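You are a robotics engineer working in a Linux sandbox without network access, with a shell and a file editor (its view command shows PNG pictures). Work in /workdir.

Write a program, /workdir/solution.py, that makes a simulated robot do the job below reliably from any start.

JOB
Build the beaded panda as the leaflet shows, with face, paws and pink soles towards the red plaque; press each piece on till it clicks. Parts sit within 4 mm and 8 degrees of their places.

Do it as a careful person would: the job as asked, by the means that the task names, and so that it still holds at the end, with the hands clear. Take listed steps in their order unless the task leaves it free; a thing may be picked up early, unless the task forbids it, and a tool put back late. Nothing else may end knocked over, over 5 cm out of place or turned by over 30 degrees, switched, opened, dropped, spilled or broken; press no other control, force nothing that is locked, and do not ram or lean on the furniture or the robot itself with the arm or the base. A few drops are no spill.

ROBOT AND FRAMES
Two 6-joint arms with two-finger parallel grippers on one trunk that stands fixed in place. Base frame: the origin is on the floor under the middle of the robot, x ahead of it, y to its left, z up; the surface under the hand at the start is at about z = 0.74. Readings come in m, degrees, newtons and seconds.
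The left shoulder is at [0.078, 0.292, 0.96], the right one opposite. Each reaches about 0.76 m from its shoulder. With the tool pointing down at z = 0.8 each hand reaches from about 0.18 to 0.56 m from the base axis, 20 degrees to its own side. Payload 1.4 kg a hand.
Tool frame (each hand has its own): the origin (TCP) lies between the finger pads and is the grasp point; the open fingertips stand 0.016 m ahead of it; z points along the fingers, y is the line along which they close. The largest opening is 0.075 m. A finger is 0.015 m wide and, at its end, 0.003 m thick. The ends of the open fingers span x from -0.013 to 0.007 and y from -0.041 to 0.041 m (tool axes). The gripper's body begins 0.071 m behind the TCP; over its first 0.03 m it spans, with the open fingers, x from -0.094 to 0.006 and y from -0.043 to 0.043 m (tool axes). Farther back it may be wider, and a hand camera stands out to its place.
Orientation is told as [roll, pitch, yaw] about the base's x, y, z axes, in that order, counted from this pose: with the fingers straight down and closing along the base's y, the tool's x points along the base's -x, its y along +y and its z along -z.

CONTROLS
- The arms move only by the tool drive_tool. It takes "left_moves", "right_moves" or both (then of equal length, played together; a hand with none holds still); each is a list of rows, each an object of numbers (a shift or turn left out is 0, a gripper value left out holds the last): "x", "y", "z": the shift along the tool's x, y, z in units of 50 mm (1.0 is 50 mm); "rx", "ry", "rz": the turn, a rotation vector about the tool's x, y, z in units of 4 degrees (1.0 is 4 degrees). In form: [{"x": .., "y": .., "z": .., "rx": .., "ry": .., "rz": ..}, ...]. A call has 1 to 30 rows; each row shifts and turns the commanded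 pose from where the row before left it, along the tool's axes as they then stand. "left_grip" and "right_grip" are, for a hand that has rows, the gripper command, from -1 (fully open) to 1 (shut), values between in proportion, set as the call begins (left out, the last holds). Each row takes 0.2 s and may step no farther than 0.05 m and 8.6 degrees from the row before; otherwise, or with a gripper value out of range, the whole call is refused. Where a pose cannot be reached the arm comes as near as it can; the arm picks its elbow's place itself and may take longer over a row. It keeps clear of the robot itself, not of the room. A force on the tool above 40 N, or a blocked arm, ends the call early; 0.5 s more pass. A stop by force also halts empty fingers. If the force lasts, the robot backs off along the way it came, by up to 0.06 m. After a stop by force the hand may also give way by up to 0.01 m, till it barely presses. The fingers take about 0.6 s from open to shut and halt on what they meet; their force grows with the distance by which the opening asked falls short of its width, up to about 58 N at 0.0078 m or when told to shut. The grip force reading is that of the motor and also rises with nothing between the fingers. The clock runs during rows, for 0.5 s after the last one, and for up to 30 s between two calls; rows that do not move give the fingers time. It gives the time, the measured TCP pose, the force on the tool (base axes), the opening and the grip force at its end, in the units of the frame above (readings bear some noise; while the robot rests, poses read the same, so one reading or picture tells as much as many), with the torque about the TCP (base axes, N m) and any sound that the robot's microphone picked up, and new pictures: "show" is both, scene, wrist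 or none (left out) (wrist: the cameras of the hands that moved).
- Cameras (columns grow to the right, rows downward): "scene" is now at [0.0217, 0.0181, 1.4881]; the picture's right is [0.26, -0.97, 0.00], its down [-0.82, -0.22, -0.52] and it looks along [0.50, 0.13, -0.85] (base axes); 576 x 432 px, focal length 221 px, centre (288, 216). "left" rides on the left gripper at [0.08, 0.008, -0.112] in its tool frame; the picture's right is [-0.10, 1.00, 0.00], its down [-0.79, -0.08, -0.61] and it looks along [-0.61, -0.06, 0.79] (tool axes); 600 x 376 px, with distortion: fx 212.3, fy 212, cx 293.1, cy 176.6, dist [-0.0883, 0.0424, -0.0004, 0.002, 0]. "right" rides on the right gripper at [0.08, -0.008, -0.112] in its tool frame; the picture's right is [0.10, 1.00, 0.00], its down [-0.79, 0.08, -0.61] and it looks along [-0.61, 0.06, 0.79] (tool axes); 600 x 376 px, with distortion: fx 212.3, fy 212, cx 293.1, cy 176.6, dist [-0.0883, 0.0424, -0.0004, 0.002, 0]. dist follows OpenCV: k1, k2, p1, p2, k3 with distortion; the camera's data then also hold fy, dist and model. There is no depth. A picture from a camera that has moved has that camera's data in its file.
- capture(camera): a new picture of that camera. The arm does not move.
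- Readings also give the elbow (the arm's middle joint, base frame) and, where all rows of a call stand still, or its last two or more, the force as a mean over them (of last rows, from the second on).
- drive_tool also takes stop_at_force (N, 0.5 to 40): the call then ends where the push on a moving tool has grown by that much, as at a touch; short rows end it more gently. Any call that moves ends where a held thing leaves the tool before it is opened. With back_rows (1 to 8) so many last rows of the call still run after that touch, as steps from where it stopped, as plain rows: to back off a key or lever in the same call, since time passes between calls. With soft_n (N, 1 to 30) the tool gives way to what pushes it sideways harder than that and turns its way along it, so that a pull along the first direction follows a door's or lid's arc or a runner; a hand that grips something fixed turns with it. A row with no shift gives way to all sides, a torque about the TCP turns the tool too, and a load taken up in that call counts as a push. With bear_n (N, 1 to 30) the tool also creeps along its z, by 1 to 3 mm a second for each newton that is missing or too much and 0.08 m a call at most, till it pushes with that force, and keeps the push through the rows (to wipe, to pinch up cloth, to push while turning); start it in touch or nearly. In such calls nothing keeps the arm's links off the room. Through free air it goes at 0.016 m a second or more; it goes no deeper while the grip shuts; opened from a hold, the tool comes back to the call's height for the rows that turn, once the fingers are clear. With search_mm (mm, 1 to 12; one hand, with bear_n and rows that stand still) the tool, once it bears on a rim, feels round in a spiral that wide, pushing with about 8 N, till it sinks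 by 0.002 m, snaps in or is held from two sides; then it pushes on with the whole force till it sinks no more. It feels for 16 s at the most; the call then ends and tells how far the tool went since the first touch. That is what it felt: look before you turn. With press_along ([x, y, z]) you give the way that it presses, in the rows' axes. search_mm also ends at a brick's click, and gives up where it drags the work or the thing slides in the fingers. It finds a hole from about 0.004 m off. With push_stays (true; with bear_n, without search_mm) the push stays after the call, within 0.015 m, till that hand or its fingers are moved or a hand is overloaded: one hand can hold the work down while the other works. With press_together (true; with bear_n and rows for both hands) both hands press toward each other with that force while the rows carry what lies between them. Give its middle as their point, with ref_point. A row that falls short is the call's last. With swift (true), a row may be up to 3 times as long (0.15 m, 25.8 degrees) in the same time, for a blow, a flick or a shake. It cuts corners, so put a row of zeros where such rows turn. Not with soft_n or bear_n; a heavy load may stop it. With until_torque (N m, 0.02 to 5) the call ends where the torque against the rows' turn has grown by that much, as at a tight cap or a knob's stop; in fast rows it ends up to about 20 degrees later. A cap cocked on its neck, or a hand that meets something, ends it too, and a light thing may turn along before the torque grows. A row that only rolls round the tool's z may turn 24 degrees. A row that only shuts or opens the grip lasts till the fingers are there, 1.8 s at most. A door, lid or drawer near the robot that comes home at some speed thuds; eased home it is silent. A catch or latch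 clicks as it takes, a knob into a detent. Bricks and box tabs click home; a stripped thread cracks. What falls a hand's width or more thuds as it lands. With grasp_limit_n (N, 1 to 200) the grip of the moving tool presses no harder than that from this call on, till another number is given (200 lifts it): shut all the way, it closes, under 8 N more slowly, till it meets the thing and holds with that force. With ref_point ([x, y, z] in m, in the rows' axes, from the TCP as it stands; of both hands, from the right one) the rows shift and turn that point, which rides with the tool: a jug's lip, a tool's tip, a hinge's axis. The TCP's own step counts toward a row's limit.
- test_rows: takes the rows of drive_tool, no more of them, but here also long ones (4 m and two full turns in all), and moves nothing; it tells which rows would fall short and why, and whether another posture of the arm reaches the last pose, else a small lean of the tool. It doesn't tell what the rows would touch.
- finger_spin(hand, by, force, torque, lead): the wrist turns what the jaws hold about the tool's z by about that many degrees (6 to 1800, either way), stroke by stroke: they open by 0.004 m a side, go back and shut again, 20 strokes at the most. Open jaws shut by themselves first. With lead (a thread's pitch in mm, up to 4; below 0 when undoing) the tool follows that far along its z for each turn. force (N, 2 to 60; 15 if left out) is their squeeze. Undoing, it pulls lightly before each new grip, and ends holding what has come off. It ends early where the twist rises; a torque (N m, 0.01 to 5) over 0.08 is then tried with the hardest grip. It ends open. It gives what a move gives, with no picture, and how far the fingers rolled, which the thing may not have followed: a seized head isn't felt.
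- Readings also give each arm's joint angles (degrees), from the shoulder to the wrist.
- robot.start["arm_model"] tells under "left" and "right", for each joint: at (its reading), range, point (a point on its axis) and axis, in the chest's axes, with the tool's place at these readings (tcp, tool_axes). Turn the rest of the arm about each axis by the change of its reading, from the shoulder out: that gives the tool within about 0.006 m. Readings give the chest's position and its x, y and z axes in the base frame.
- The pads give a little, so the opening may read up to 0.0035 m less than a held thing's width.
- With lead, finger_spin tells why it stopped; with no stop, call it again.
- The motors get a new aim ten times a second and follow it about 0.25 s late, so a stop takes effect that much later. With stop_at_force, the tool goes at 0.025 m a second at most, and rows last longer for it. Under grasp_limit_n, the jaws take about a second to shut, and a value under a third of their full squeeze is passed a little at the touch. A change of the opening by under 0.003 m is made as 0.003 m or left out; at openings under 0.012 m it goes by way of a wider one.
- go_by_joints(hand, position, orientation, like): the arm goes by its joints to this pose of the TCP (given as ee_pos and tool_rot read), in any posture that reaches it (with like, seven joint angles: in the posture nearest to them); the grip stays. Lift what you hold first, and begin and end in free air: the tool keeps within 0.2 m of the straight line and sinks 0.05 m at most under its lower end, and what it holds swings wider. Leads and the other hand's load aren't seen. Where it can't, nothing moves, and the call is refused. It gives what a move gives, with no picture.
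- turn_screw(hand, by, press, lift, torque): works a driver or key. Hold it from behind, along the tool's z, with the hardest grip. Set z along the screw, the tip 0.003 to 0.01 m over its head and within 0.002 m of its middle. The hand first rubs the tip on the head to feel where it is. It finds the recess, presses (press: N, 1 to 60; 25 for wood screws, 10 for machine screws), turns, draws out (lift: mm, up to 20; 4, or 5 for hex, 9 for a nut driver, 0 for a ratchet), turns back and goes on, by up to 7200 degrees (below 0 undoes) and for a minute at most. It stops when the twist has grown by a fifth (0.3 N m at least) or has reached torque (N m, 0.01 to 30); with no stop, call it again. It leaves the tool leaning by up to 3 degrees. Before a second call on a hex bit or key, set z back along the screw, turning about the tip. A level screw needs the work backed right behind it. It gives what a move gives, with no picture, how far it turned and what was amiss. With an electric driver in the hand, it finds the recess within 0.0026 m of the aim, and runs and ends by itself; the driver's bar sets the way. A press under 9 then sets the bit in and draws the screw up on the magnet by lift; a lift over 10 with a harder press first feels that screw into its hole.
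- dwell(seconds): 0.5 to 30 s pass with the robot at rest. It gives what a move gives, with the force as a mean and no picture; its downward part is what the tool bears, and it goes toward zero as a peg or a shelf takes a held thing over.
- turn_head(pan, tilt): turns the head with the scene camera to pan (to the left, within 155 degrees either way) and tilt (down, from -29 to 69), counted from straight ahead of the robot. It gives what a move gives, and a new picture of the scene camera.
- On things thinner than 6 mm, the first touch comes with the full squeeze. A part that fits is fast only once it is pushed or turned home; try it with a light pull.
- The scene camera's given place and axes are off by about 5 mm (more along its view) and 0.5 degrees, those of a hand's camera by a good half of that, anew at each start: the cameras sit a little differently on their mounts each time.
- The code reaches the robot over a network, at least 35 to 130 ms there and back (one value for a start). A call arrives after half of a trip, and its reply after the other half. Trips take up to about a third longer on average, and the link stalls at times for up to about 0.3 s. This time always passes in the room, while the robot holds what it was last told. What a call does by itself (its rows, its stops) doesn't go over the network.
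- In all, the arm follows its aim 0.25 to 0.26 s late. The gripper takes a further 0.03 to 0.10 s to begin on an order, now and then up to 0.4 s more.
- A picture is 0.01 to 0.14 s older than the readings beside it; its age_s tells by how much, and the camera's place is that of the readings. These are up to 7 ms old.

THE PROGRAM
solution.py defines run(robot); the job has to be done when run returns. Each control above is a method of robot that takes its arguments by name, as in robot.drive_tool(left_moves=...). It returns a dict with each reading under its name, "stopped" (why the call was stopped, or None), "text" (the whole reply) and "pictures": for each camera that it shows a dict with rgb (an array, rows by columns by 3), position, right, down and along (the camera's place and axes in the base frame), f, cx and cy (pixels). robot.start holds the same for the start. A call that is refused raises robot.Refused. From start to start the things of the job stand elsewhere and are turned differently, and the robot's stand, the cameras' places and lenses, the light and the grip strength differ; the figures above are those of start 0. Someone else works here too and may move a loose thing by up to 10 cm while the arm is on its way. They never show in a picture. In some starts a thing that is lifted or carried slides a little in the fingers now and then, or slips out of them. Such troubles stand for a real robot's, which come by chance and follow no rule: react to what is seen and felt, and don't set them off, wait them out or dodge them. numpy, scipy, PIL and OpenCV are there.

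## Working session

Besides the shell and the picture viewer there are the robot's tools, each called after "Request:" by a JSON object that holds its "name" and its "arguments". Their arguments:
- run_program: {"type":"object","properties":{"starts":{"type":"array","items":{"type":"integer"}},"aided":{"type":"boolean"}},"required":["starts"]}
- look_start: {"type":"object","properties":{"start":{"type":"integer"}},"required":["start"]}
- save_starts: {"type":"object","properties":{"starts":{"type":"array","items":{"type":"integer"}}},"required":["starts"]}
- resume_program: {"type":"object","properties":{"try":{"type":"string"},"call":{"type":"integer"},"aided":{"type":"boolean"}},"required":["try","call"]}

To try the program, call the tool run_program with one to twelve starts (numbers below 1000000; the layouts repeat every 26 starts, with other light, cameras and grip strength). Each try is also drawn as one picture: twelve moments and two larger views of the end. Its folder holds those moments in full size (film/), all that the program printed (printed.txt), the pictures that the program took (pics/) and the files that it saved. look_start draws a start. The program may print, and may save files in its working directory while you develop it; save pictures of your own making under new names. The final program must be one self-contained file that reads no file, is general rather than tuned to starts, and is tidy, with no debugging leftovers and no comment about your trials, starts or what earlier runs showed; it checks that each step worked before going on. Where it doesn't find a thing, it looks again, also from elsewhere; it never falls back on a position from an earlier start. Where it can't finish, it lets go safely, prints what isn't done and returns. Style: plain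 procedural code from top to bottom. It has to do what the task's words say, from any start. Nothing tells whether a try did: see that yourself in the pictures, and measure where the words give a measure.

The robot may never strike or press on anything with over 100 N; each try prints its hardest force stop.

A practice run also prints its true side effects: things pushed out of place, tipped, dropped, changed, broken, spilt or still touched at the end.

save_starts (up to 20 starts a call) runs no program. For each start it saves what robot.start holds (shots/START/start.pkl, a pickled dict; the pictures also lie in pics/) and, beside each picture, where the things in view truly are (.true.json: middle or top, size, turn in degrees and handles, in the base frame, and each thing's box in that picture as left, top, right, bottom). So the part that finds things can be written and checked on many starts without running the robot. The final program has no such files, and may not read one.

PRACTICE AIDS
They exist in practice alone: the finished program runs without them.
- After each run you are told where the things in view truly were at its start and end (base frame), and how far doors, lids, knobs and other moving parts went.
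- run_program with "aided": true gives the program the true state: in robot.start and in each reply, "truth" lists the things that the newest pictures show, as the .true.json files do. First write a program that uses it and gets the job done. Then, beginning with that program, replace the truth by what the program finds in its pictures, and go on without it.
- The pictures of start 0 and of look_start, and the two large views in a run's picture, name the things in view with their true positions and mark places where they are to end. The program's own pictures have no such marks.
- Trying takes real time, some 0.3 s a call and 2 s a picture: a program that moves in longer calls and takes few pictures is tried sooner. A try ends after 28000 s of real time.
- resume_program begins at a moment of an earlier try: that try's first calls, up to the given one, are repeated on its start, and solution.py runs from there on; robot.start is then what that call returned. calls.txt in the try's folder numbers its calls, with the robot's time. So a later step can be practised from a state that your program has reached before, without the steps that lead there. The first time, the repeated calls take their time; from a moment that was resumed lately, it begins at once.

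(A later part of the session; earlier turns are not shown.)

```bash
cd /workdir; cat src/75_*.py src/80_*.py src/90_*.py
```

```text
# ---------------------------------------------------------------- planning
# The steps of the leaflet, each with its places in the plinth's frame, in mm.

STEPS = [("body", [(-12, 2, 22)]), ("foot", [(-34, -38, 22), (10, -38, 22)]), ("tail", [(-12, 44, 22)]), ("yoke", [(-12, 2, 72.5)]),
         ("head", [(-12, 2, 91.7)]), ("ear", [(-29, 2, 133.7), (5, 2, 133.7)]), ("stalk", [(50, -13, 22)]), ("sprig", [(50, -13, 138)])]
# Where a part is gripped: at this height, with the fingertips no lower than that, and how wide it is there.
GRIPS = {"body": (24.5, 8, 55), "foot": (9.4, 2.5, 23), "tail": (9, 2.5, 19.5), "yoke": (8, 2.0, 55), "head": (20.7, 6, 54),
         "ear": (7.1, 2.0, 21.5), "stalk": (103, 85, 11), "sprig": (13, 8.5, 16)}
# What it costs to close the fingers at an angle to a part's x axis, in steps of 15 degrees up to 90.
SKEW = {"foot": [0, 3, 9, np.inf, np.inf, 9, 4], "yoke": [0, 5, 12] + [np.inf] * 4, "head": [0, 1, 2, 3, 5, np.inf, np.inf]}
HEADINGS = np.arange(24) * 15 * DEG
TILTS = np.arange(-30, 51, 10) * DEG
HOVER = 62 * MM


def tip_depth(tilt):
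    """How far the fingertips reach below the tool's origin."""
    return (16 * np.cos(tilt) + np.maximum(7 * np.sin(tilt), -6 * np.sin(tilt))) * MM


def grasps(name):
    """The tool's frames in the part's frame, by heading and tilt."""
    height, floor, _ = np.array(GRIPS[name]) * MM
    poses = pose_of(np.c_[np.zeros((len(HEADINGS) * len(TILTS), 3)), combos(HEADINGS, TILTS)]).reshape(len(HEADINGS), len(TILTS), 4, 4)
    drop = np.maximum(floor + tip_depth(TILTS) - height, 3 * MM)
    along = (drop + 3 * MM * np.sin(TILTS)) / (np.cos(TILTS) + 0.2 * np.sin(TILTS))
    pads = np.c_[0.2 * along - 3 * MM, 0 * along, along]
    poses[..., :3, 3] = height * Z + (name == "yoke") * 2 * MM * Y - np.einsum("htab,tb->hta", poses[..., :3, :3], pads)
    return poses


def part_frame(thing):
    return thing["pose"] @ STALK_IN_HOLDER if thing["name"] == "stalk" else thing["pose"]


def stretch(hand, poses):
    """What it costs the arm to come down to these tool frames; infinite where it cannot."""
    hover = np.maximum(TABLE + HOVER + 15 * MM - poses[..., 2:3, 3], 35 * MM)
    room = np.minimum(joint_room(hand, poses), joint_room(hand, raised(poses, hover)) + 2 * DEG)
    return np.where(room > 4 * DEG, 4 * ramp(room, 18 * DEG, 4 * DEG) ** 2, np.inf)


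def crowding(poses, opening, maps, need):
    kept = clearance(poses, hand_points(opening), maps)
    return np.where(kept >= need, np.array([9, 4, 1.5, 0.6, 0])[kept], np.inf)


def effort(hand, poses, opening, maps, need):
    cost = stretch(hand, poses)
    cost[np.isfinite(cost)] += crowding(poses[np.isfinite(cost)], opening, maps, need)
    return cost


def pick_effort(hand, name, pose, maps):
    return effort(hand, pose @ grasps(name), min(GRIPS[name][2] * MM + 14 * MM, OPEN), maps, 2)


def place_effort(hand, name, pose, maps):
    return effort(hand, pose @ grasps(name), GRIPS[name][2] * MM + 6 * MM, maps, 1)


def grasp_cost(name):
    """Favours a slight tilt, a grip that does not twist the part, and a camera that faces the part's front."""
    skew = np.round(np.abs(wrap(2 * HEADINGS - np.pi)) / (30 * DEG)).astype(int)
    cost = np.array(SKEW.get(name, [0] * 7))[skew] + 0.7 * (name in ("foot", "head")) * (1 - np.sin(HEADINGS)) / 2
    on_paws = np.where((name == "yoke") & (np.sin(HEADINGS) < 0)[:, None], [np.inf] * 4 + [6, 0, 0, 0, 0], 0)
    return cost[:, None] + np.array([5, 3, 1.5, 0.3, 0, 0, 0.7, 2, 5]) + on_paws


def like_turns(name):
    """The turns, in steps of the headings, that leave a part looking the same."""
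    return range(0, len(HEADINGS), 1 if name == "stalk" else max(SYMMETRY.get(name, 0) // 15, 1))


def best_transfer(name, picks, places):
    """The cost, hand, grasp and the part's turn of the cheapest way from a pick to a place, given their efforts by hand."""
    costs = np.array([[picks[hand] + grasp_cost(name) + np.roll(places[hand], -turn, 0) + 0.3 * abs(wrap(HEADINGS[turn]))
                       for turn in like_turns(name)] for hand in HANDS])
    hand, turn, heading, tilt = np.unravel_index(np.argmin(costs), costs.shape)
    return costs.min(), HANDS[hand], grasps(name)[heading, tilt], frame(turn=HEADINGS[like_turns(name)[turn]] * Z)


def free_spots(maps, radius, count):
    """Spots in the middle of the table, spread out, that have this much room round them."""
    room = ndimage.distance_transform_edt((maps[0] < TABLE + 1 * MM) & WORLD["tabletop"]) * CELL
    merit = np.minimum(room, radius + 35 * MM) - 0.15 * np.linalg.norm((SPOTS_OF_TABLE[..., :2] - [0.4, 0]) * [1.5, 1], axis=-1)
    merit[(room < radius) | ~WORK_AREA] = -np.inf
    spots = []
    while len(spots) < count and np.isfinite(merit.max()):
        spots.append(SPOTS_OF_TABLE.reshape(-1, 3)[np.argmax(merit)])
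        merit[np.linalg.norm(SPOTS_OF_TABLE - spots[-1], axis=-1) < 70 * MM] = -np.inf
    return spots


def plan_move(thing, places, without):
    """How to bring a loose part to one of these places: straight, or by way of a free spot where it can be gripped anew."""
    name, maps = thing["name"], chart(without)
    picks = {hand: pick_effort(hand, name, part_frame(thing), maps) for hand in HANDS}
    goals = [{hand: place_effort(hand, name, WORLD["base"] @ frame(np.array(place) * MM), maps) for hand in HANDS} for place in places]
    plans = []
    for place, goal in zip(places, goals):
        cost, hand, grasp, turn = best_transfer(name, picks, goal)
        plans.append({"cost": cost, "hand": hand, "grasp": grasp, "place": place, "target": frame(np.array(place) * MM) @ turn})
    if min(plan["cost"] for plan in plans) > 4 and name != "stalk":
        for spot in free_spots(maps, 55 * MM, 10):
            there = {hand: pick_effort(hand, name, standing(*spot[:2]), maps) for hand in HANDS}
            for turn in range(len(HEADINGS) // len(like_turns(name))):
                turned = {hand: np.roll(there[hand], -turn, 0) for hand in HANDS}
                cost, hand, grasp, again = best_transfer(name, picks, turned)
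                cost += 4 + min(best_transfer(name, turned, goal)[0] for goal in goals)
                plans.append({"cost": cost, "hand": hand, "grasp": grasp, "place": None, "target": standing(*spot[:2], HEADINGS[turn]) @ again})
    return min(plans, key=lambda plan: plan["cost"])


def building_effort(bases, steps):
    """What it costs to press the parts of these steps on, with the plinth at each of these frames."""
    built, total = WORLD["built"], 0
    for name, places in steps:
        for place in np.array(places) * MM:
            poses = frame(place) @ grasps(name)
            maps = relief(cloud(moved(standing(0.5, 0), built), 2.5 * MM))
            cost = crowding(standing(0.5, 0) @ poses, GRIPS[name][2] * MM + 6 * MM, maps, 1) + grasp_cost(name)
            usable = cost < cost.min() + 6
            usable[1::2] &= usable.sum() < 60
            total += np.min([stretch(hand, bases[:, None] @ poses[usable]) + cost[usable] for hand in HANDS], (0, 2)).clip(max=40)
            built = built + moved(frame(place), SHAPES[name])
    return total


def plan_shift(steps):
    """A way to slide the plinth, by the body, to where the parts of these steps go on with less effort; none if it may stay."""
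    body, base = frame(np.array(STEPS[0][1][0]) * MM), WORLD["base"]
    room = ndimage.distance_transform_edt((chart(base=False)[0] < TABLE + 1 * MM) & WORLD["tabletop"]) * CELL
    moves = combos(np.arange(-120, 121, 20) * MM, np.arange(-120, 121, 20) * MM, np.array([-90, -65, -45, -26, -13, 0, 13, 26, 45, 65, 90]) * DEG)
    lengths = np.hypot(*moves.T[:2])
    moves, lengths = moves[np.argsort(lengths + 0.05 * np.abs(moves[:, 2]))], lengths[np.argsort(lengths + 0.05 * np.abs(moves[:, 2]))]
    shares = moves[:, None] * np.linspace(0, 1, 11)[:, None]
    ways = frame(shares * [1, 1, 0]) @ base @ body @ frame(turn=shares * Z) @ np.linalg.inv(body)
    free = room[cells(carry(ways, cloud(PLINTH[:1], 12 * MM)))].min(-1)
    clear = np.all(free >= np.clip(free[0, 0], 4 * MM, 12 * MM), 1) & (free[:, -1] >= min(free[0, 0], 26 * MM)) & (ways[:, -1, 0, 3] > 0.3)
    clear[0] = True
    costs = (4 + 15 * lengths + 1.5 * np.abs(moves[:, 2]) + 2 * ((lengths > 42 * MM) | (np.abs(moves[:, 2]) > 27 * DEG)))[clear]
    costs[0] = 0
    ways = ways[clear]
    costs += building_effort(ways[:, -1], steps)
    poses = body @ grasps("body")
    for index in np.argsort(costs)[:min(np.sum(costs < costs[0]), 30)]:
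        efforts = np.array([pick_effort(hand, "body", base @ body, WORLD["maps"]) + grasp_cost("body")
                            + stretch(hand, ways[index, 5::5, None, None] @ poses).sum(0) for hand in HANDS])
        hand, heading, tilt = np.unravel_index(np.argmin(efforts), efforts.shape)
        if efforts.min() < 8:
            return {"hand": HANDS[hand], "grasp": poses[heading, tilt], "way": np.linalg.inv(base) @ ways[index]}
    return None


# ---------------------------------------------------------------- handling the parts

def height_over(hand, T):
    return tool_now(hand)[2, 3] - T[2, 3]


def hover_over(hand, T, opening=None):
    """Travels to the lowest clear place straight over a tool frame."""
    poses = raised(T, np.arange(30, 160, 4)[:, None] * MM)
    kept = clearance(raised(poses, -8 * MM), bulk_of(hand, opening or opening_now(hand)), WORLD["airways"])
    travel(hand, poses[np.argmax(np.minimum(kept, 3))], opening)


def sink(hand, T, height, step=12 * MM):
    """Lets the hand down gently, straight over a tool frame, to this height. Tells whether it got there."""
    start, lagging = height_over(hand, T), 0
    for level in np.linspace(start, height, int(max(start - height, 0) / step) + 2)[1:]:
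        ease(hand, raised(T, level))
        lagging = lagging + 1 if height_over(hand, T) > level + 1 * MM + step / 3 else 0
        if lagging > 1:
            return False
    return True


def settle(hand, T):
    """Corrects the hand's place till it is at a true tool frame."""
    for _ in range(4):
        if np.linalg.norm(between(tool_now(hand), T)[:3]) < 0.6 * MM:
            break
        ease(hand, T)


def rise(hand, height):
    T = tool_now(hand)
    ARMS[hand].update(lag=np.zeros(6), goal=None)
    drive(hand, list(joints_for(hand, raised(T, np.linspace(0, height, 4)[1:, None]))), 8 * MM)


def grip(hand, opening):
    drive(hand, [], opening=opening)


def update(track, picture, what):
    """Adds a view to a track, and gives the thing's frame as it lies from there."""
    view = observe(track, picture)
    if view["match"] < 0.35:
        raise Trouble("the " + what + " has been moved")
    track["views"].append(view)
    solve(track)
    return anchored(track, view)


def fit_load(hand, picture, sizes):
    """Fits the held part, which may have moved by about so many mm and degrees: ahead, aside and up from where it is gripped."""
    held = ARMS[hand]["held"]
    part = tool_now(hand) @ mount(hand) @ held["frame"]
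    pads = np.linalg.inv(part) @ frame(carry(part, GRIPS[held["name"]][0] * MM * Z), stance_of(tool_now(hand))[3] * Z)
    spread = adjoint(pads) @ np.diag(np.square(sizes * np.repeat([MM, DEG], 3))) @ adjoint(pads).T
    if held["name"] not in SYMMETRY or held["name"] == "stalk":
        spread[5] = spread[:, 5] = 0
    hiding = moved(np.linalg.inv(mount(hand)), gripper(picture["opening"]))
    return fit_view(picture, SHAPES[held["name"]], held["frame"], spread + np.eye(6) * 1e-9, hiding, SPOTS.get(held["name"], PLAIN))


def grain(picture):
    """The fine detail of a picture, evened out for light and shade."""
    light = np.log(picture["rgb"].astype(np.float32).mean(-1) + 12)
    fine = cv2.GaussianBlur(light, (0, 0), 0.8) - cv2.GaussianBlur(light, (0, 0), 3)
    return fine / np.sqrt(cv2.GaussianBlur(fine * fine, (0, 0), 5) + 0.03 ** 2)


def same_beads(held, picture):
    """Whether the held part's beads lie where they lay in the last picture of it."""
    before = held["picture"]
    mask = stencil(before["hidden"].shape, [pixels(before, piece) for piece, _ in moved(held["frame"], SHAPES[held["name"]])])
    mask = (cv2.dilate(mask, disc(2)) > cv2.dilate(before["hidden"].astype(np.uint8), disc(2))).astype(np.float32)
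    x, y, width, height = cv2.boundingRect(mask.astype(np.uint8))
    mask, old, new = mask[y:y + height, x:x + width], grain(before)[y:y + height, x:x + width], np.pad(grain(picture), 8)[y:y + height + 16, x:x + width + 16]
    alike = cv2.matchTemplate(new, old * mask, cv2.TM_CCORR) / np.sqrt(cv2.matchTemplate(new * new, mask, cv2.TM_CCORR) * np.sum(old * old * mask))
    return alike[7:10, 7:10].max() > max(0.38, alike.max() - 0.1)


def check_load(hand, picture):
    """Makes sure that the held part has not slid in the fingers; if it has, finds how it sits now."""
    held = ARMS[hand]["held"]
    if abs(picture["opening"] - held["opening"]) > 4 * MM:
        raise Trouble("the " + held["name"] + " has slipped from the fingers")
    if not same_beads(held, picture):
        start, views = held["frame"], []
        for drop in np.arange(-8, 17, 4) * MM:
            held["frame"] = start @ frame(-drop * Z)
            views.append(fit_load(hand, picture, np.array([1.5, 0.5, 2, 1, 4, 2])))
            views[-1]["match"] -= 10 * abs(drop)
        held["frame"] = max(views, key=lambda view: view["match"])["frame"]
        marks = np.array([0, GRIPS[held["name"]][0] * MM])[:, None] * Z
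        if np.abs(pixels(picture, carry(start, marks)) - pixels(picture, carry(held["frame"], marks))).max() > 3:
            held["picture"] = picture
            raise Trouble("the " + held["name"] + " has slid in the fingers")
    held["picture"] = picture


def pick_up(hand, thing, track, grasp):
    """Grips a located part, lifts it, and finds how it sits in the hand."""
    name, width = thing["name"], GRIPS[thing["name"]][2] * MM
    part = part_frame(dict(thing, pose=track["pose"]))
    hover_over(hand, part @ grasp, min(width + 14 * MM, OPEN))
    for height in (16 * MM, 0):
        part = part_frame(dict(thing, pose=update(track, snapshot(hand), name)))
        if not sink(hand, part @ grasp, height):
            raise Trouble("the fingers met something on the way to the " + name)
    settle(hand, part @ grasp)
    grip(hand, 0)
    core, whole = (np.ptp(np.vstack([piece for piece, _ in pieces]) @ grasp[:3, 1]) for pieces in (SHAPES[name][:1], SHAPES[name]))
    if not core - 5 * MM < opening_now(hand) < whole + 3 * MM:
        grip(hand, min(width + 14 * MM, OPEN))
        raise Trouble("the fingers did not close on the " + name)
    picture = snapshot(hand)
    sits = np.linalg.inv(tool_now(hand)) @ part
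    sits[1, 3] -= carry(sits, GRIPS[name][0] * MM * Z)[1]
    held = ARMS[hand]["held"] = {"name": name, "frame": np.linalg.inv(mount(hand)) @ sits, "opening": opening_now(hand), "picture": picture}
    WORLD["things"] = [other for other in WORLD["things"] if other is not thing] + [dict(thing, name="holder")] * (name == "stalk")
    update_maps()
    rise(hand, 45 * MM)
    picture = snapshot(hand)
    held["frame"] = fit_load(hand, picture, np.array([1.5, 0.7, 0.8, 1, 1, 4]))["frame"]
    check_load(hand, picture)


def holding_at(hand, T):
    """The tool's frame at which the held part has this frame."""
    return T @ np.linalg.inv(mount(hand) @ ARMS[hand]["held"]["frame"])


def let_go(hand):
    """Takes the load off the fingers, opens them and rises clear."""
    drive(hand, [joints_now(hand)], 15 * MM)
    grip(hand, min(ARMS[hand]["held"]["opening"] + 10 * MM, OPEN))
    ARMS[hand]["held"] = None
    rise(hand, 30 * MM)


def put_down(hand, pose):
    """Sets the held part on the table."""
    name, T = ARMS[hand]["held"]["name"], holding_at(hand, pose)
    hover_over(hand, T)
    if sink(hand, T, 8 * MM):
        sink(hand, T, -14 * MM, 3 * MM)
    let_go(hand)
    WORLD["things"].append({"name": name, "pose": pose, "seen": pose, "known": True, "misses": 0, "scores": {name: 1}})
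    update_maps()


def pushing(hand, joints, point, force):
    """The command that makes the soft joints push straight down at a point with this force."""
    return joints - force * (adjoint(frame(-point)) @ forward(hand, joints)[1])[2] / STIFFNESS


def press(hand, point, forces):
    """Presses down harder and harder till there is a click. Tells whether there was one."""
    joints = joints_now(hand)
    for force in forces:
        if not WORLD["clicked"]:
            drive(hand, [pushing(hand, joints, point, force)], 8 * MM)
    ARMS[hand].update(lag=np.zeros(6), goal=None)
    return WORLD["clicked"]


def press_on(hand, track, target):
    """Brings the held part to its place on the tracked plinth, feels its way onto the peg and presses it home."""
    name = ARMS[hand]["held"]["name"]
    mouth = (12 if name == "stalk" else 8) * MM
    hover_over(hand, holding_at(hand, track["pose"] @ target))
    for height in (mouth + 10 * MM, mouth + 4 * MM):
        picture = snapshot(hand)
        check_load(hand, picture)
        place = update(track, picture, "plinth") @ target
        sink(hand, holding_at(hand, place), height, 8 * MM)
    WORLD["clicked"] = False
    heading, missed = stance_of(tool_now(hand))[3], mouth + 4 * MM
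    for ahead, aside in [(0, 0), (2.5, 0), (-2.5, 0), (0, 2.5), (0, -2.5), (4.5, 2), (-4.5, -2), (4.5, -2), (-4.5, 2)]:
        T = frame(carry(frame(turn=heading * Z), np.array([ahead, aside, 0]) * MM)) @ holding_at(hand, place)
        settle(hand, raised(T, mouth + 3 * MM))
        sink(hand, T, -2 * MM, 2 * MM)
        level = height_over(hand, T)
        if press(hand, place[:3, 3], [5, 12, 18, 23, 28, 33] if level < missed - 1 * MM else []):
            WORLD["built"] = WORLD["built"] + moved(target, SHAPES[name])
            let_go(hand)
            return update_maps()
        missed = level if level < missed - 1 * MM else missed
        drive(hand, [joints_now(hand)], 15 * MM)
        ease(hand, raised(T, mouth + 4 * MM))
        check_load(hand, snapshot(hand))
    raise Trouble("the " + name + " does not go on")


def slide_base(hand, grasp, way):
    """Takes the plinth by the body and slides it along a way."""
    track = locate_base(hand, 2, 20 * MM, spread_of(3, 1, 0.2, 2))[0]
    hover_over(hand, track["pose"] @ grasp, OPEN)
    base = update(track, snapshot(hand), "plinth")
    if not sink(hand, base @ grasp, 0):
        raise Trouble("the fingers met something on the way to the body")
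    settle(hand, base @ grasp)
    grip(hand, 0)
    try:
        drive(hand, list(joints_for(hand, raised(base @ way @ grasp, 3 * MM))), 8 * MM)
        ease(hand, base @ way[-1] @ grasp)
    finally:
        grip(hand, OPEN)
        WORLD.update(base=upright(tool_now(hand) @ np.linalg.inv(grasp)), base_known=False)
        update_maps()


# ---------------------------------------------------------------- the job

def park(hand):
    if np.linalg.norm(between(tool_now(hand), parked(hand))[:3]) > 30 * MM:
        travel(hand, parked(hand), None if ARMS[hand]["held"] else OPEN)


def clear_hands():
    """Parks both hands and looks at the table; a part that a hand still holds is put down first."""
    for hand in HANDS:
        held = ARMS[hand]["held"]
        if held and opening_now(hand) < held["opening"] - 4 * MM:
            ARMS[hand]["held"] = None
        park(hand)
    survey()
    for hand in HANDS:
        if ARMS[hand]["held"]:
            put_down(hand, resting_place(hand))
            park(hand)


def resting_place(hand):
    """Where, and turned how, the held part is most easily put down."""
    poses = np.array([[standing(*spot[:2], turn) for turn in HEADINGS] for spot in free_spots(WORLD["maps"], 45 * MM, 12)]).reshape(-1, 4, 4)
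    costs = effort(hand, holding_at(hand, poses), opening_now(hand) + 10 * MM, WORLD["maps"], 2)
    if not np.isfinite(costs).any():
        raise Trouble("no room to put a part down")
    return poses[np.argmin(costs)]


def nearest_hand(pose):
    return min(HANDS, key=lambda hand: np.linalg.norm(pose[:3, 3] - SHOULDER[hand]))


def ready(hand):
    """Gets the other hand out of the way, and this one calibrated."""
    park(HANDS[1 - HANDS.index(hand)])
    if not ARMS[hand]["calibrated"]:
        calibrate(hand)
    return hand


def arrange_base(steps):
    """Makes sure of the plinth's place, and slides it to where the hands get at it if the body is there to hold it by."""
    if not WORLD["base_known"]:
        hand = ready(nearest_hand(WORLD["base"]))
        if not WORLD["base_known"]:
            locate_base(hand, 2, 25 * MM, spread_of(5, 1, 0.2, 4))
    plan = plan_shift(steps[:3]) if steps[0][0] in ("foot", "tail") else None
    if plan:
        slide_base(ready(plan["hand"]), plan["grasp"], plan["way"])
    return plan is None


def add_part(name, places):
    """Takes one part a move nearer to one of these places. Gives the place, once the part is on."""
    thing = likeliest(name)
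    if thing is None:
        raise Trouble("no " + name + " in sight")
    plan = plan_move(dict(thing, name=name), places, thing)
    hand = ready(plan["hand"] if np.isfinite(plan["cost"]) else nearest_hand(thing["pose"]))
    base = locate_base(hand, 2, 20 * MM, spread_of(3, 1, 0.2, 2))[0]
    track = locate_part(hand, thing)
    if thing["name"] != name:
        return None
    plan = plan_move(thing, places, thing)
    if not np.isfinite(plan["cost"]):
        thing["misses"] += 1
        raise Trouble("no way to move the " + name)
    if plan["hand"] != hand:
        return None
    pick_up(hand, thing, track, plan["grasp"])
    if plan["place"] is None:
        put_down(hand, plan["target"])
    else:
        press_on(hand, base, plan["target"])
    return plan["place"]


def begin(robot):
    WORLD.update(robot=robot, reply=robot.start, clicked=False, things=[], built=PLINTH)
    for hand in HANDS:
        ARMS[hand] = dict(first_errors(hand), mount=np.linalg.inv(tool_reading(hand)) @ camera_of(robot.start["pictures"][hand]),
                          held=None, calibrated=False)
        jump(hand, joints_for(hand, parked(hand)))
    robot.turn_head(pan=10, tilt=57)


def run(robot):
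    begin(robot)
    for index, (name, places) in enumerate(STEPS):
        places = list(places)
        for _ in range(6 * len(places)):
            try:
                clear_hands()
                if arrange_base([(name, places)] + STEPS[index + 1:]):
                    place = add_part(name, places)
                    places = [other for other in places if other != place]
            except Trouble as trouble:
                print(trouble)
            if not places:
                break
        if places:
            print("Not done: the", name, "and the steps after it.")
            break
    clear_hands()
```

```bash
cd /workdir; cat src/20_*.py src/30_*.py
```

```text
# ---------------------------------------------------------------- shapes
# A shape is a list of convex pieces, each (corner points, colour). Sizes are written in mm.
# A part's frame lies in the mouth of its hole, z up, with its front towards -y.

def ball(centre, radii, colour, floor=0, ceiling=1000, turn=(0, 0, 0), count=260):
    k = np.arange(count) + 0.5
    z = 1 - 2 * k / count
    rim = np.sqrt(1 - z * z)
    points = carry(frame(centre, np.array(turn) * DEG), np.c_[rim * np.cos(2.4 * k), rim * np.sin(2.4 * k), z] * radii)
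    points[:, 2] = points[:, 2].clip(floor, ceiling)
    return points * MM, colour


def drum(x, y, radius, bottom, top, colour):
    angle, z = combos(np.arange(24) * 15 * DEG, [bottom, top]).T
    return np.c_[x + radius * np.cos(angle), y + radius * np.sin(angle), z] * MM, colour


def block(length, width, height, colour, edge=2):
    corners = combos([edge - length / 2, length / 2 - edge], [edge - width / 2, width / 2 - edge], [edge, height - edge])
    return np.vstack([ball(corner, edge, colour, count=60)[0] for corner in corners]), colour


def moved(T, shape):
    return [(carry(T, points), colour) for points, colour in shape]


def patch(centre, radii, azimuth, elevation, size):
    """Points of a round patch on an ellipsoid, and their normals; the angles are counted from the front."""
    ways = unit(ball((0, 0, 0), 1, "", -1, count=1500)[0])
    ways = ways[ways @ carry(frame(turn=azimuth * DEG * Z) @ frame(turn=-elevation * DEG * X), -Y) > np.cos(size * DEG)]
    return (centre + ways * radii) * MM, unit(ways / radii)


def seat(x, radius, bottom, top, colour):
    return [drum(x, 0, radius, bottom, top, colour), drum(x, 0, 2.3, top, top + 8, colour)]


PLINTH = [block(140, 120, 22, "wood"), drum(50, -13, 9.5, 22, 34, "brass")]
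HOLDER = [block(50, 50, 30, "wood", 1)]
LEAF = [ball((0, -19, 4.5), (4.7, 10.3, 2.6), "green", turn=(-8, 0, 0), count=120)]
SHAPES = {
    "plinth": PLINTH,
    "body": [ball((0, 0, 24.5), (27.4, 27.4, 27.5), "white", 0, 50)] + seat(0, 12, 48, 50, "white"),
    "foot": [ball((0, 0, 9.4), (11.3, 14.2, 12.4), "soled")],
    "tail": [ball((0, 0, 9), (9.55, 9.55, 9.2), "white")],
    "yoke": [ball((0, 0, 7.5), (24.9, 20.6, 11.3), "black", 0, 19)] + seat(0, 11, 17, 19, "black")
            + [ball((side * 19.1, -20.5, 9.3), (8.7, 17.3, 10.8), "black", turn=(-8, 0, 0)) for side in (1, -1)],
    "head": [ball((0, 0, 20.7), (26.9, 23.7, 21.8), "white"), ball((0, -22.5, 14.5), (6, 4.5, 4), "white", count=60)]
            + seat(17, 7.6, 26, 42, "white") + seat(-17, 7.6, 26, 42, "white"),
    "ear": [ball((0, 0, 7.1), (10.7, 10.7, 10.6), "black")],
    "stalk": [drum(0, 0, 5.3, 0, 116, "green"), drum(0, 0, 2.3, 116, 124, "green")],
    "sprig": [ball((0, 0, 11.4), (8.1, 8.1, 14.7), "green")]
             + [piece for angle in (-30, 90, 210) for piece in moved(frame(turn=angle * DEG * Z), LEAF)],
}
# Patches of another colour tell where a part's front is.
SPOTS = {"foot": ("pink", [patch((0, 0, 9.4), (10.8, 13.7, 11.9), -2, 14, 44)]), "ear": ("pink", []),
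         "head": ("dark", [patch((0, 0, 20.7), (26.4, 23.2, 21.3), side * 27.5, 17, 15) for side in (1, -1)]), "body": ("dark", [])}
PLAIN = ("pink", [])


def finger(side, opening, sections):
    """A finger as convex pieces between cross-sections (z, back, front, thickness), in the tool's frame."""
    rings = [np.array([(x, side * (opening / MM / 2 + y), z) for x in (back, front) for y in (0, thick)]) * MM
             for z, back, front, thick in sections]
    return [(np.vstack(pair), "black") for pair in zip(rings, rings[1:])]


FINGER_LOOK = [(14.2, -5.1, 7.2, 2.3), (-12.7, -25.5, 7.6, 6.9), (-45, -44.7, 9.4, 18.1)]
FINGER_ROOT = [(-41, -44, 10, 19), (-70, -70, 10, 24)]
PALM = [(combos([-90, 11], [-50, 50], [-56, -170]) * MM, "black")]


def fingers(opening, sections=FINGER_LOOK):
    return finger(1, opening, sections) + finger(-1, opening, sections)


def gripper(opening):
    return fingers(opening) + fingers(opening, FINGER_ROOT) + PALM


def cloud(shape, spacing):
    """Points about this far apart all over a shape's surface."""
    found = [np.zeros((0, 3))]
    for piece, _ in shape:
        hull = ConvexHull(piece)
        faces = piece[hull.simplices]
        area = np.linalg.norm(np.cross(faces[:, 1] - faces[:, 0], faces[:, 2] - faces[:, 0]), axis=1)
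        chosen = faces[RANDOM.choice(len(faces), int(4 * hull.area / spacing ** 2), p=area / area.sum())]
        found += [piece, np.einsum("nk,nka->na", RANDOM.dirichlet([0.5] * 3, len(chosen)), chosen)]
    points = np.vstack(found)
    return points[np.unique(np.round(points / spacing).astype(int) @ [1, 1000, 1000000], return_index=True)[1]]


FINGER_SOLID = [(16, -6, 7.5, 2.5), (-12, -26, 8, 7), (-50, -60, 9, 21), (-71, -90, 9, 23)]
FINGER_POINTS = np.vstack([cloud(finger(1, 0, FINGER_SOLID[:2]), 4 * MM), cloud(finger(1, 0, FINGER_SOLID[1:]), 12 * MM)])
HAND_POINTS = cloud([(combos([-94, 8], [-46, 46], [-71, -101]) * MM, "black"),
                     drum(-44, 0, 36, -140, -101, "black"),
                     ball((-44, 0, -180), (58, 58, 62), "black", -1000, count=30),
                     (combos([0, 70], [-14, 14], [-115, -140]) * MM, "black"),
                     (combos([62, 108], [-26, 26], [-98, -142]) * MM, "black")], 16 * MM)


def hand_points(opening):
    one = FINGER_POINTS + opening / 2 * Y
    return np.vstack([one, one * [1, -1, 1], HAND_POINTS])


# ---------------------------------------------------------------- pictures

def camera_of(picture):
    axes = Rotation.from_matrix(np.array([picture["right"], picture["down"], picture["along"]]).T)
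    return frame(picture["position"], axes.as_rotvec())


def pixels(picture, points):
    """Where points, given in the camera's axes, lie in the picture."""
    depth = np.maximum(points[..., 2], 1e-4)
    x, y = points[..., 0] / depth, points[..., 1] / depth
    k1, k2, p1, p2, k3 = picture.get("dist", np.zeros(5))
    r = x * x + y * y
    scale = 1 + r * (k1 + r * (k2 + r * k3))
    return np.stack([picture["cx"] + picture["f"] * (x * scale + 2 * p1 * x * y + p2 * (r + 2 * x * x)),
                     picture["cy"] + picture.get("fy", picture["f"]) * (y * scale + p1 * (r + 2 * y * y) + 2 * p2 * x * y)], -1)


def pixel_motion(picture, T, points):
    """How the pixels of points that ride on a frame change with its shift and turn."""
    return np.stack([pixels(picture, carry(T @ nudge(step), points)) - pixels(picture, carry(T, points)) for step in np.eye(6) * 1e-6], -1) * 1e6


def in_frame(picture, uv, border):
    return np.all((uv > border) & (uv < np.array(picture["rgb"].shape[1::-1]) - 1 - border), -1)


def colours_at(picture, uv):
    uv = uv.clip(-1e4, 1e4).astype(np.float32)
    return cv2.remap(picture["rgb"], uv[..., 0], uv[..., 1], cv2.INTER_CUBIC, borderMode=cv2.BORDER_REPLICATE).astype(float)


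def tints(rgb):
    """Red against green, green against blue, and brightness, as logarithms."""
    r, g, b = np.moveaxis(np.log(rgb + 8.0), -1, 0)
    return r - g, g - b, g


def table_tint(rgb):
    rgb = rgb.reshape(-1, 3)
    red, yellow, light = tints(rgb)
    table = (red > -0.05) & (red < 0.4) & (yellow > 0.4) & (yellow < 0.95) & (light > 4)
    plain = table & (rgb[:, 0] < 245)
    if plain.sum() < 50:
        return (0.19, np.median(yellow[table]), np.median(light[table])) if table.any() else (0.19, 0.62, 5.0)
    slant = np.percentile((red - 0.2 * yellow)[plain], 25)
    plain &= np.abs(red - 0.2 * yellow - slant) < 0.04
    table &= plain | (rgb[:, 0] >= 245)
    middle = np.median(yellow[table])
    return np.median((red - 0.2 * yellow)[plain]) + 0.2 * middle, middle, np.median(light[table])


def against_table(picture, rgb):
    """Tints relative to the table: its hue at any saturation has no red, and a neutral grey no yellow."""
    red, yellow, light = tints(rgb.clip(0))
    table_red, table_yellow, table_light = picture["table"]
    return red - table_red - 0.2 * (yellow - table_yellow), 1 + (yellow - table_yellow) / 0.56, light - table_light


def ramp(value, low, high):
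    return np.clip((value - low) / (high - low), 0, 1)


def likeness(picture, rgb, colour):
    """From 0 to 1: how much these pixels look like that material."""
    if colour == "soled":
        return np.maximum(likeness(picture, rgb, "black"), likeness(picture, rgb, "pink"))
    red, yellow, light = against_table(picture, rgb)
    if colour == "black":
        return ramp(light + 0.8 * yellow.clip(0, 1), -0.35, -0.85) * ramp(red, -0.25, -0.15)
    if colour == "white":
        return ramp(yellow, 0.6, 0.3) * ramp(light, -1.1, -0.7) * ramp(red, 0.16, 0.08)
    if colour == "green":
        return ramp(red, -0.08, -0.3) * ramp(yellow, 0.3, 0.6)
    if colour == "pink":
        return ramp(red, 0.12, 0.3) * ramp(yellow, 0.4, 0.2)
    if colour == "wood":
        return ramp(red, 0.015, 0.085) * ramp(yellow, 0.1, 0.3) * ramp(light, -1.6, -1.2)
    if colour == "brass":
        return ramp(yellow, 0.95, 1.45) * ramp(red, -0.2, -0.1)
    return ramp(np.abs(red), 0.075, 0.035) * ramp(yellow, 0.4, 0.6) * ramp(light, -1.3, -0.9)


def silhouette(points):
    """The rim points of a convex piece given in the camera's axes, in order, and the rim's outward normals."""
    ahead = np.flatnonzero(points[:, 2] > 8 * MM)
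    if len(ahead) < 3:
        return None
    flat = points[ahead, :2] / points[ahead, 2:]
    order = cv2.convexHull(flat.astype(np.float32), returnPoints=False)[:, 0]
    side = np.roll(flat[order], -1, 0) - flat[order]
    return points[ahead[order]], flat[order], unit(np.c_[side[:, 1], -side[:, 0]]), np.linalg.norm(side, axis=1)


def gap_to(shape, points):
    """How far, as an angle, the lines of sight to these points pass from a shape; all in the camera's axes."""
    flat = points[:, :2] / np.maximum(points[:, 2:], 1e-4)
    gap = np.full(len(points), np.inf)
    for piece, _ in shape:
        rim = silhouette(piece)
        if rim:
            gap = np.minimum(gap, (flat @ rim[2].T - np.sum(rim[1] * rim[2], 1)).max(1))
    return gap


def outline(picture, shape, others):
    """Points along the free outline of a shape in the camera's axes, with their outward ways and colours."""
    found = [(np.zeros((0, 3)), np.zeros((0, 3)), np.zeros(0, str))]
    for index, (piece, colour) in enumerate(shape):
        rim = silhouette(piece)
        if not rim:
            continue
        corners, _, normals, lengths = rim
        ends = np.cumsum(lengths)
        along = np.arange(0.5 * 3, ends[-1] * picture["f"], 3 if colour != "wood" else 6)[:600] / picture["f"]
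        k = np.searchsorted(ends, along)
        share = ((ends[k] - along) / lengths[k])[:, None]
        points = corners[k] * share + np.roll(corners, -1, 0)[k] * (1 - share)
        rest = shape[:index] + shape[index + 1:]
        free = gap_to([p for p in rest if p[1] != "wood"], points) * picture["f"] > (4 if colour == "wood" else 0.3)
        free &= gap_to([p for p in others if p[1] != "wood" or colour == "wood"], points) * picture["f"] > 4
        free &= in_frame(picture, pixels(picture, points), 6) & (np.hypot(*points.T[:2]) < 1.5 * points[:, 2])
        found.append((points[free], np.c_[normals[k], np.zeros(len(k))][free], np.full(free.sum(), colour)))
    return [np.concatenate(column) for column in zip(*found)]


def find_edges(picture, points, outward, colours, reach):
    """Searches across an outline for the edges of its materials. Gives the pixels, the normals and which are clear."""
    uv = pixels(picture, points)
    tangent = unit(pixels(picture, points + np.cross(outward, Z) * 1e-5) - uv)
    normal = tangent[:, ::-1] * [1, -1]
    normal *= np.sign(np.sum((pixels(picture, points + outward * 1e-5) - uv) * normal, 1))[:, None]
    steps = np.arange(-2 * round(reach) - 10, 2 * round(reach) + 11) / 2
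    rgb = np.mean([colours_at(picture, (uv + k * tangent)[:, None] + normal[:, None] * steps[:, None]) for k in (-1.2, 0, 1.2)], 0)
    like = np.zeros(rgb.shape[:2])
    for colour in set(colours):
        like[colours == colour] = likeness(picture, rgb[colours == colour], colour)
    stair = np.r_[np.ones(8), 0, -np.ones(8)] / 8
    drop = ndimage.correlate1d(like, stair, axis=1)
    if reach <= 7:
        # In the hand's shadow a material loses its look; close to the outline any marked change of tint will do.
        red, yellow, light = (ndimage.correlate1d(tint, stair, axis=1) for tint in against_table(picture, rgb))
        change = np.linalg.norm([2 * red, np.minimum(yellow, 0), 0.4 * np.minimum(light, 0)], axis=0)
        drop = np.maximum(drop, np.tanh(1.5 * change) * (colours != "wood")[:, None])
    row = np.arange(len(uv))[:, None]
    at = 10 + np.argmax((drop - 0.15 * np.abs(steps) / (reach + 2))[:, 10:-10], 1)[:, None]
    contrast = rgb[row, at + np.arange(3, 7)].mean(1) - rgb[row, at - np.arange(3, 7)].mean(1)
    slope = ndimage.gaussian_filter1d(np.einsum("nsc,nc->ns", rgb, contrast), 1.6, axis=1, order=1)
    peak = at - 3 + np.argmax(slope[row, at + np.arange(-3, 4)], 1)[:, None]
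    before, top, after = slope[row, peak + np.arange(-1, 2)].T
    offset = steps[peak[:, 0]] + 0.5 * np.clip(0.5 * (before - after) / np.minimum(before - 2 * top + after, -1e-9), -1, 1)
    return uv + normal * offset[:, None], normal, drop[row, at][:, 0] > 0.4


def colour_map(picture, colour):
    """The likeness of every pixel; "dark" stands for small patches that are darker than what is round them."""
    if colour not in picture["maps"]:
        rgb = picture["rgb"].astype(np.float32)
        if colour == "dark":
            light = cv2.GaussianBlur(tints(rgb)[2], (0, 0), 1.3)
            like = ramp(cv2.morphologyEx(light, cv2.MORPH_BLACKHAT, disc(12)), 0.5, 1.0)
        else:
            like = likeness(picture, rgb, colour)
        picture["maps"][colour] = np.where(picture["hidden"], 0.3, like).astype(np.float32)
    return picture["maps"][colour]


def disc(radius):
    return (np.hypot(*np.mgrid[-radius:radius + 1, -radius:radius + 1]) < radius + 0.5).astype(np.uint8)


def stencil(size, outlines):
    """A mask that is filled within the convex hull of each set of pixels."""
    mask = np.zeros(size, np.uint8)
    for uv in outlines:
        if len(uv) > 2:
            cv2.fillConvexPoly(mask, cv2.convexHull((uv.clip(-3000, 3000) * 8).astype(np.int32)), 1, cv2.LINE_4, 3)
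    return mask


def covered(picture, shape):
    """The pixels that a shape, given in the camera's axes, covers."""
    height, width = picture["rgb"].shape[:2]
    lens = np.array([[picture["f"], 0, picture["cx"]], [0, picture.get("fy", picture["f"]), picture["cy"]], [0, 0, 1]])
    uv = combos(np.arange(0, height, 2) + 0.5, np.arange(0, width, 2) + 0.5)[:, None, ::-1]
    rays = cv2.undistortPoints(uv.copy(), lens, np.array(picture.get("dist", np.zeros(5))))[:, 0]
    gap = gap_to(shape, np.c_[rays, np.ones(len(rays))]).reshape(-1, (width + 1) // 2)
    return cv2.resize(gap.clip(-1, 1), (width, height)) * picture["f"] < 1.5


def facing(T, points, normals):
    """A patch's points in the camera's axes, and how squarely each faces the camera."""
    seen = carry(T, points)
    return seen, -np.sum(unit(seen) * (normals @ T[:3, :3].T), 1)


def spot_misses(picture, spots, T, others, reach):
    """For each patch in plain view: its middle in the part's frame, and by how many pixels it is seen off that."""
    found = []
    for points, normals in spots[1]:
        seen, square = facing(T, points, normals)
        uv = pixels(picture, seen[square > 0])
        if square.mean() < 0.25 or np.mean(gap_to(others, seen) < 0) > 0.05 or not in_frame(picture, uv, 5).all():
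            continue
        expected = stencil(picture["hidden"].shape, [uv])
        weight = colour_map(picture, spots[0]) * cv2.dilate(expected, disc(int(min(reach, 4))))
        if 0.35 < weight.sum() / expected.sum() < 1.6:
            miss = np.subtract(ndimage.center_of_mass(weight), ndimage.center_of_mass(expected))[::-1]
            found.append((np.average(points, 0, square.clip(0)), miss))
    return found


def match_view(picture, shape, spots, pose, places):
    """From 0 to 1: how well a picture shows a shape with this frame, if it is shifted by each of these places."""
    M = np.linalg.inv(picture["camera"]) @ pose
    centre = carry(pose, np.vstack([piece for piece, _ in shape]).mean(0))
    ahead = carry(np.linalg.inv(picture["camera"]), centre + np.vstack([np.zeros(3), places]))
    if ahead[0, 2] < 0.4 * np.linalg.norm(ahead[0]):
        return np.zeros(len(places))
    shifts = pixels(picture, ahead[1:]) - pixels(picture, ahead[0])
    outlines = [(pixels(picture, piece), colour) for piece, colour in moved(M, shape)]
    every = np.vstack([uv for uv, _ in outlines]).clip(-100, np.add(picture["hidden"].shape[::-1], 100))
    corner = np.floor(every.min(0)) - 14
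    size = (np.ceil(every.max(0)) + 15 - corner).astype(int)[::-1]
    kernels, whole, colours = [], np.zeros(size, np.uint8), list(dict.fromkeys(colour for _, colour in shape))
    for colour in colours[::-1]:
        mask = stencil(size, [uv - corner for uv, kind in outlines if kind == colour])
        band = disc(int(np.clip(0.15 * np.sqrt(mask.sum()), 3, 12)))
        inner, rim, ring = mask > whole, (mask > cv2.erode(mask, band)) > whole, (cv2.dilate(mask, band) > mask) > whole
        share = np.sqrt(inner.sum())
        kernels.append([colour, share * (0.5 * inner / (inner.sum() + 1) + 0.5 * rim / (rim.sum() + 1) - ring / (ring.sum() + 1)), share])
        whole |= mask
    total, score = sum(share for _, _, share in kernels) + 1e-9, 0.0
    if spots is not PLAIN:
        marks = stencil(size, [pixels(picture, seen[square > 0.1]) - corner for seen, square in (facing(M, *spot) for spot in spots[1])])
        weight = (1.0 if spots[0] == "pink" else 2.0) / (whole.sum() + 1)
        kernels.append([spots[0], total * weight * (2.0 * marks - (marks | cv2.erode(whole, disc(2)))), 0])
        score = -weight * marks.sum()
    slack = int(min(np.abs(shifts).max(), 120)) + 4
    scores = 0
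    for colour, kernel, _ in kernels:
        window = cv2.warpAffine(colour_map(picture, colour), np.c_[np.eye(2), slack - corner], tuple(size[::-1] + 2 * slack), borderValue=0.3)
        scores += cv2.matchTemplate(window, kernel.astype(np.float32), cv2.TM_CCORR) / total
    return score + ndimage.map_coordinates(cv2.dilate(scores, disc(picture["slack"])), (shifts + slack).T[::-1], order=1)


def match(pictures, shape, spots, pose, reach, turns):
    """The upright frame, within this reach and at one of these turns from a guess, that best fits the pictures."""
    steps = np.linspace(-reach, reach, 41)
    places = combos(steps, steps, [0])
    scores = np.array([np.mean([match_view(picture, shape, spots, pose @ frame(turn=turn * Z), places) for picture in pictures], 0)
                       for turn in turns])
    best = np.argmax(scores.max(1))
    return scores.max(), frame(places[scores[best] > scores.max() - 0.01].mean(0)) @ pose @ frame(turn=turns[best] * Z)


def fit_view(picture, shape, guess, spread, others=(), spots=PLAIN):
    """Fits a shape's frame in the camera's axes to its outline, from a guess with this covariance.

    Gives the frame, what the picture tells about a further step from it (rows @ step = values),
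    the number of outline points in view and the share of them that lie on an edge.
    """
    T, trust, reach = guess, np.linalg.inv(spread), None
    view = {"frame": guess, "rows": np.zeros((6, 6)), "values": np.zeros(6), "points": 0, "match": 0.0}
    for last in [False] * 5 + [True]:
        points, outward, colours = outline(picture, moved(T, shape), others)
        if len(points) < 8:
            return view
        local = carry(np.linalg.inv(T), points)
        motion = pixel_motion(picture, T, local)
        if reach is None:
            reach = np.clip(2.5 * np.sqrt(np.einsum("nai,ij,naj->n", motion, spread, motion).mean()), 3, 40)
        edges, normal, clear = find_edges(picture, points, outward, colours, reach)
        rows = np.c_[np.einsum("na,nai->ni", normal, motion), np.ones(len(points))]
        misses = np.sum((edges - pixels(picture, points)) * normal, 1)
        # Edges in the shadow along the table are the least exact; neighbouring points err alike.
        base = clear * np.where((colours == "wood") & (local[:, 2] < 4 * MM), 0.04, 1) * np.where(colours == "wood", 0.5, 0.35)
        for middle, miss in spot_misses(picture, spots, T, others, reach):
            rows = np.r_[rows, np.c_[pixel_motion(picture, T, middle), [0, 0]]]
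            misses, base = np.r_[misses, miss], np.r_[base, 3, 3]
        prior = np.zeros((7, 7))
        prior[:6, :6], prior[6, 6] = trust, 1 / 0.4 ** 2
        step = np.zeros(7)
        for width in (reach / 2, reach / 4, reach / 5, reach / 5):
            weight = base / (1 + ((misses - rows @ step) / max(width, 1.0)) ** 2) ** 2
            known, pull = rows.T @ (rows * weight[:, None]), rows.T @ (misses * weight)
            step = np.linalg.solve(known + prior, pull - prior @ np.r_[between(guess, T), 0])
        if not last:
            T, reach = T @ nudge(step[:6]), max(reach / 2, 3)
    bloat = known[:6, 6] / (known[6, 6] + prior[6, 6])
    strength, ways = np.linalg.eigh(known[:6, :6] - np.outer(bloat, known[6, :6]))
    root = np.sqrt(np.maximum(strength, 1e-6))
    return {"frame": T, "rows": root[:, None] * ways.T, "values": ways.T @ (pull[:6] - bloat * pull[6]) / root,
            "points": len(points), "match": np.mean(clear & (np.abs(misses - rows @ step)[:len(points)] < 2))}
```

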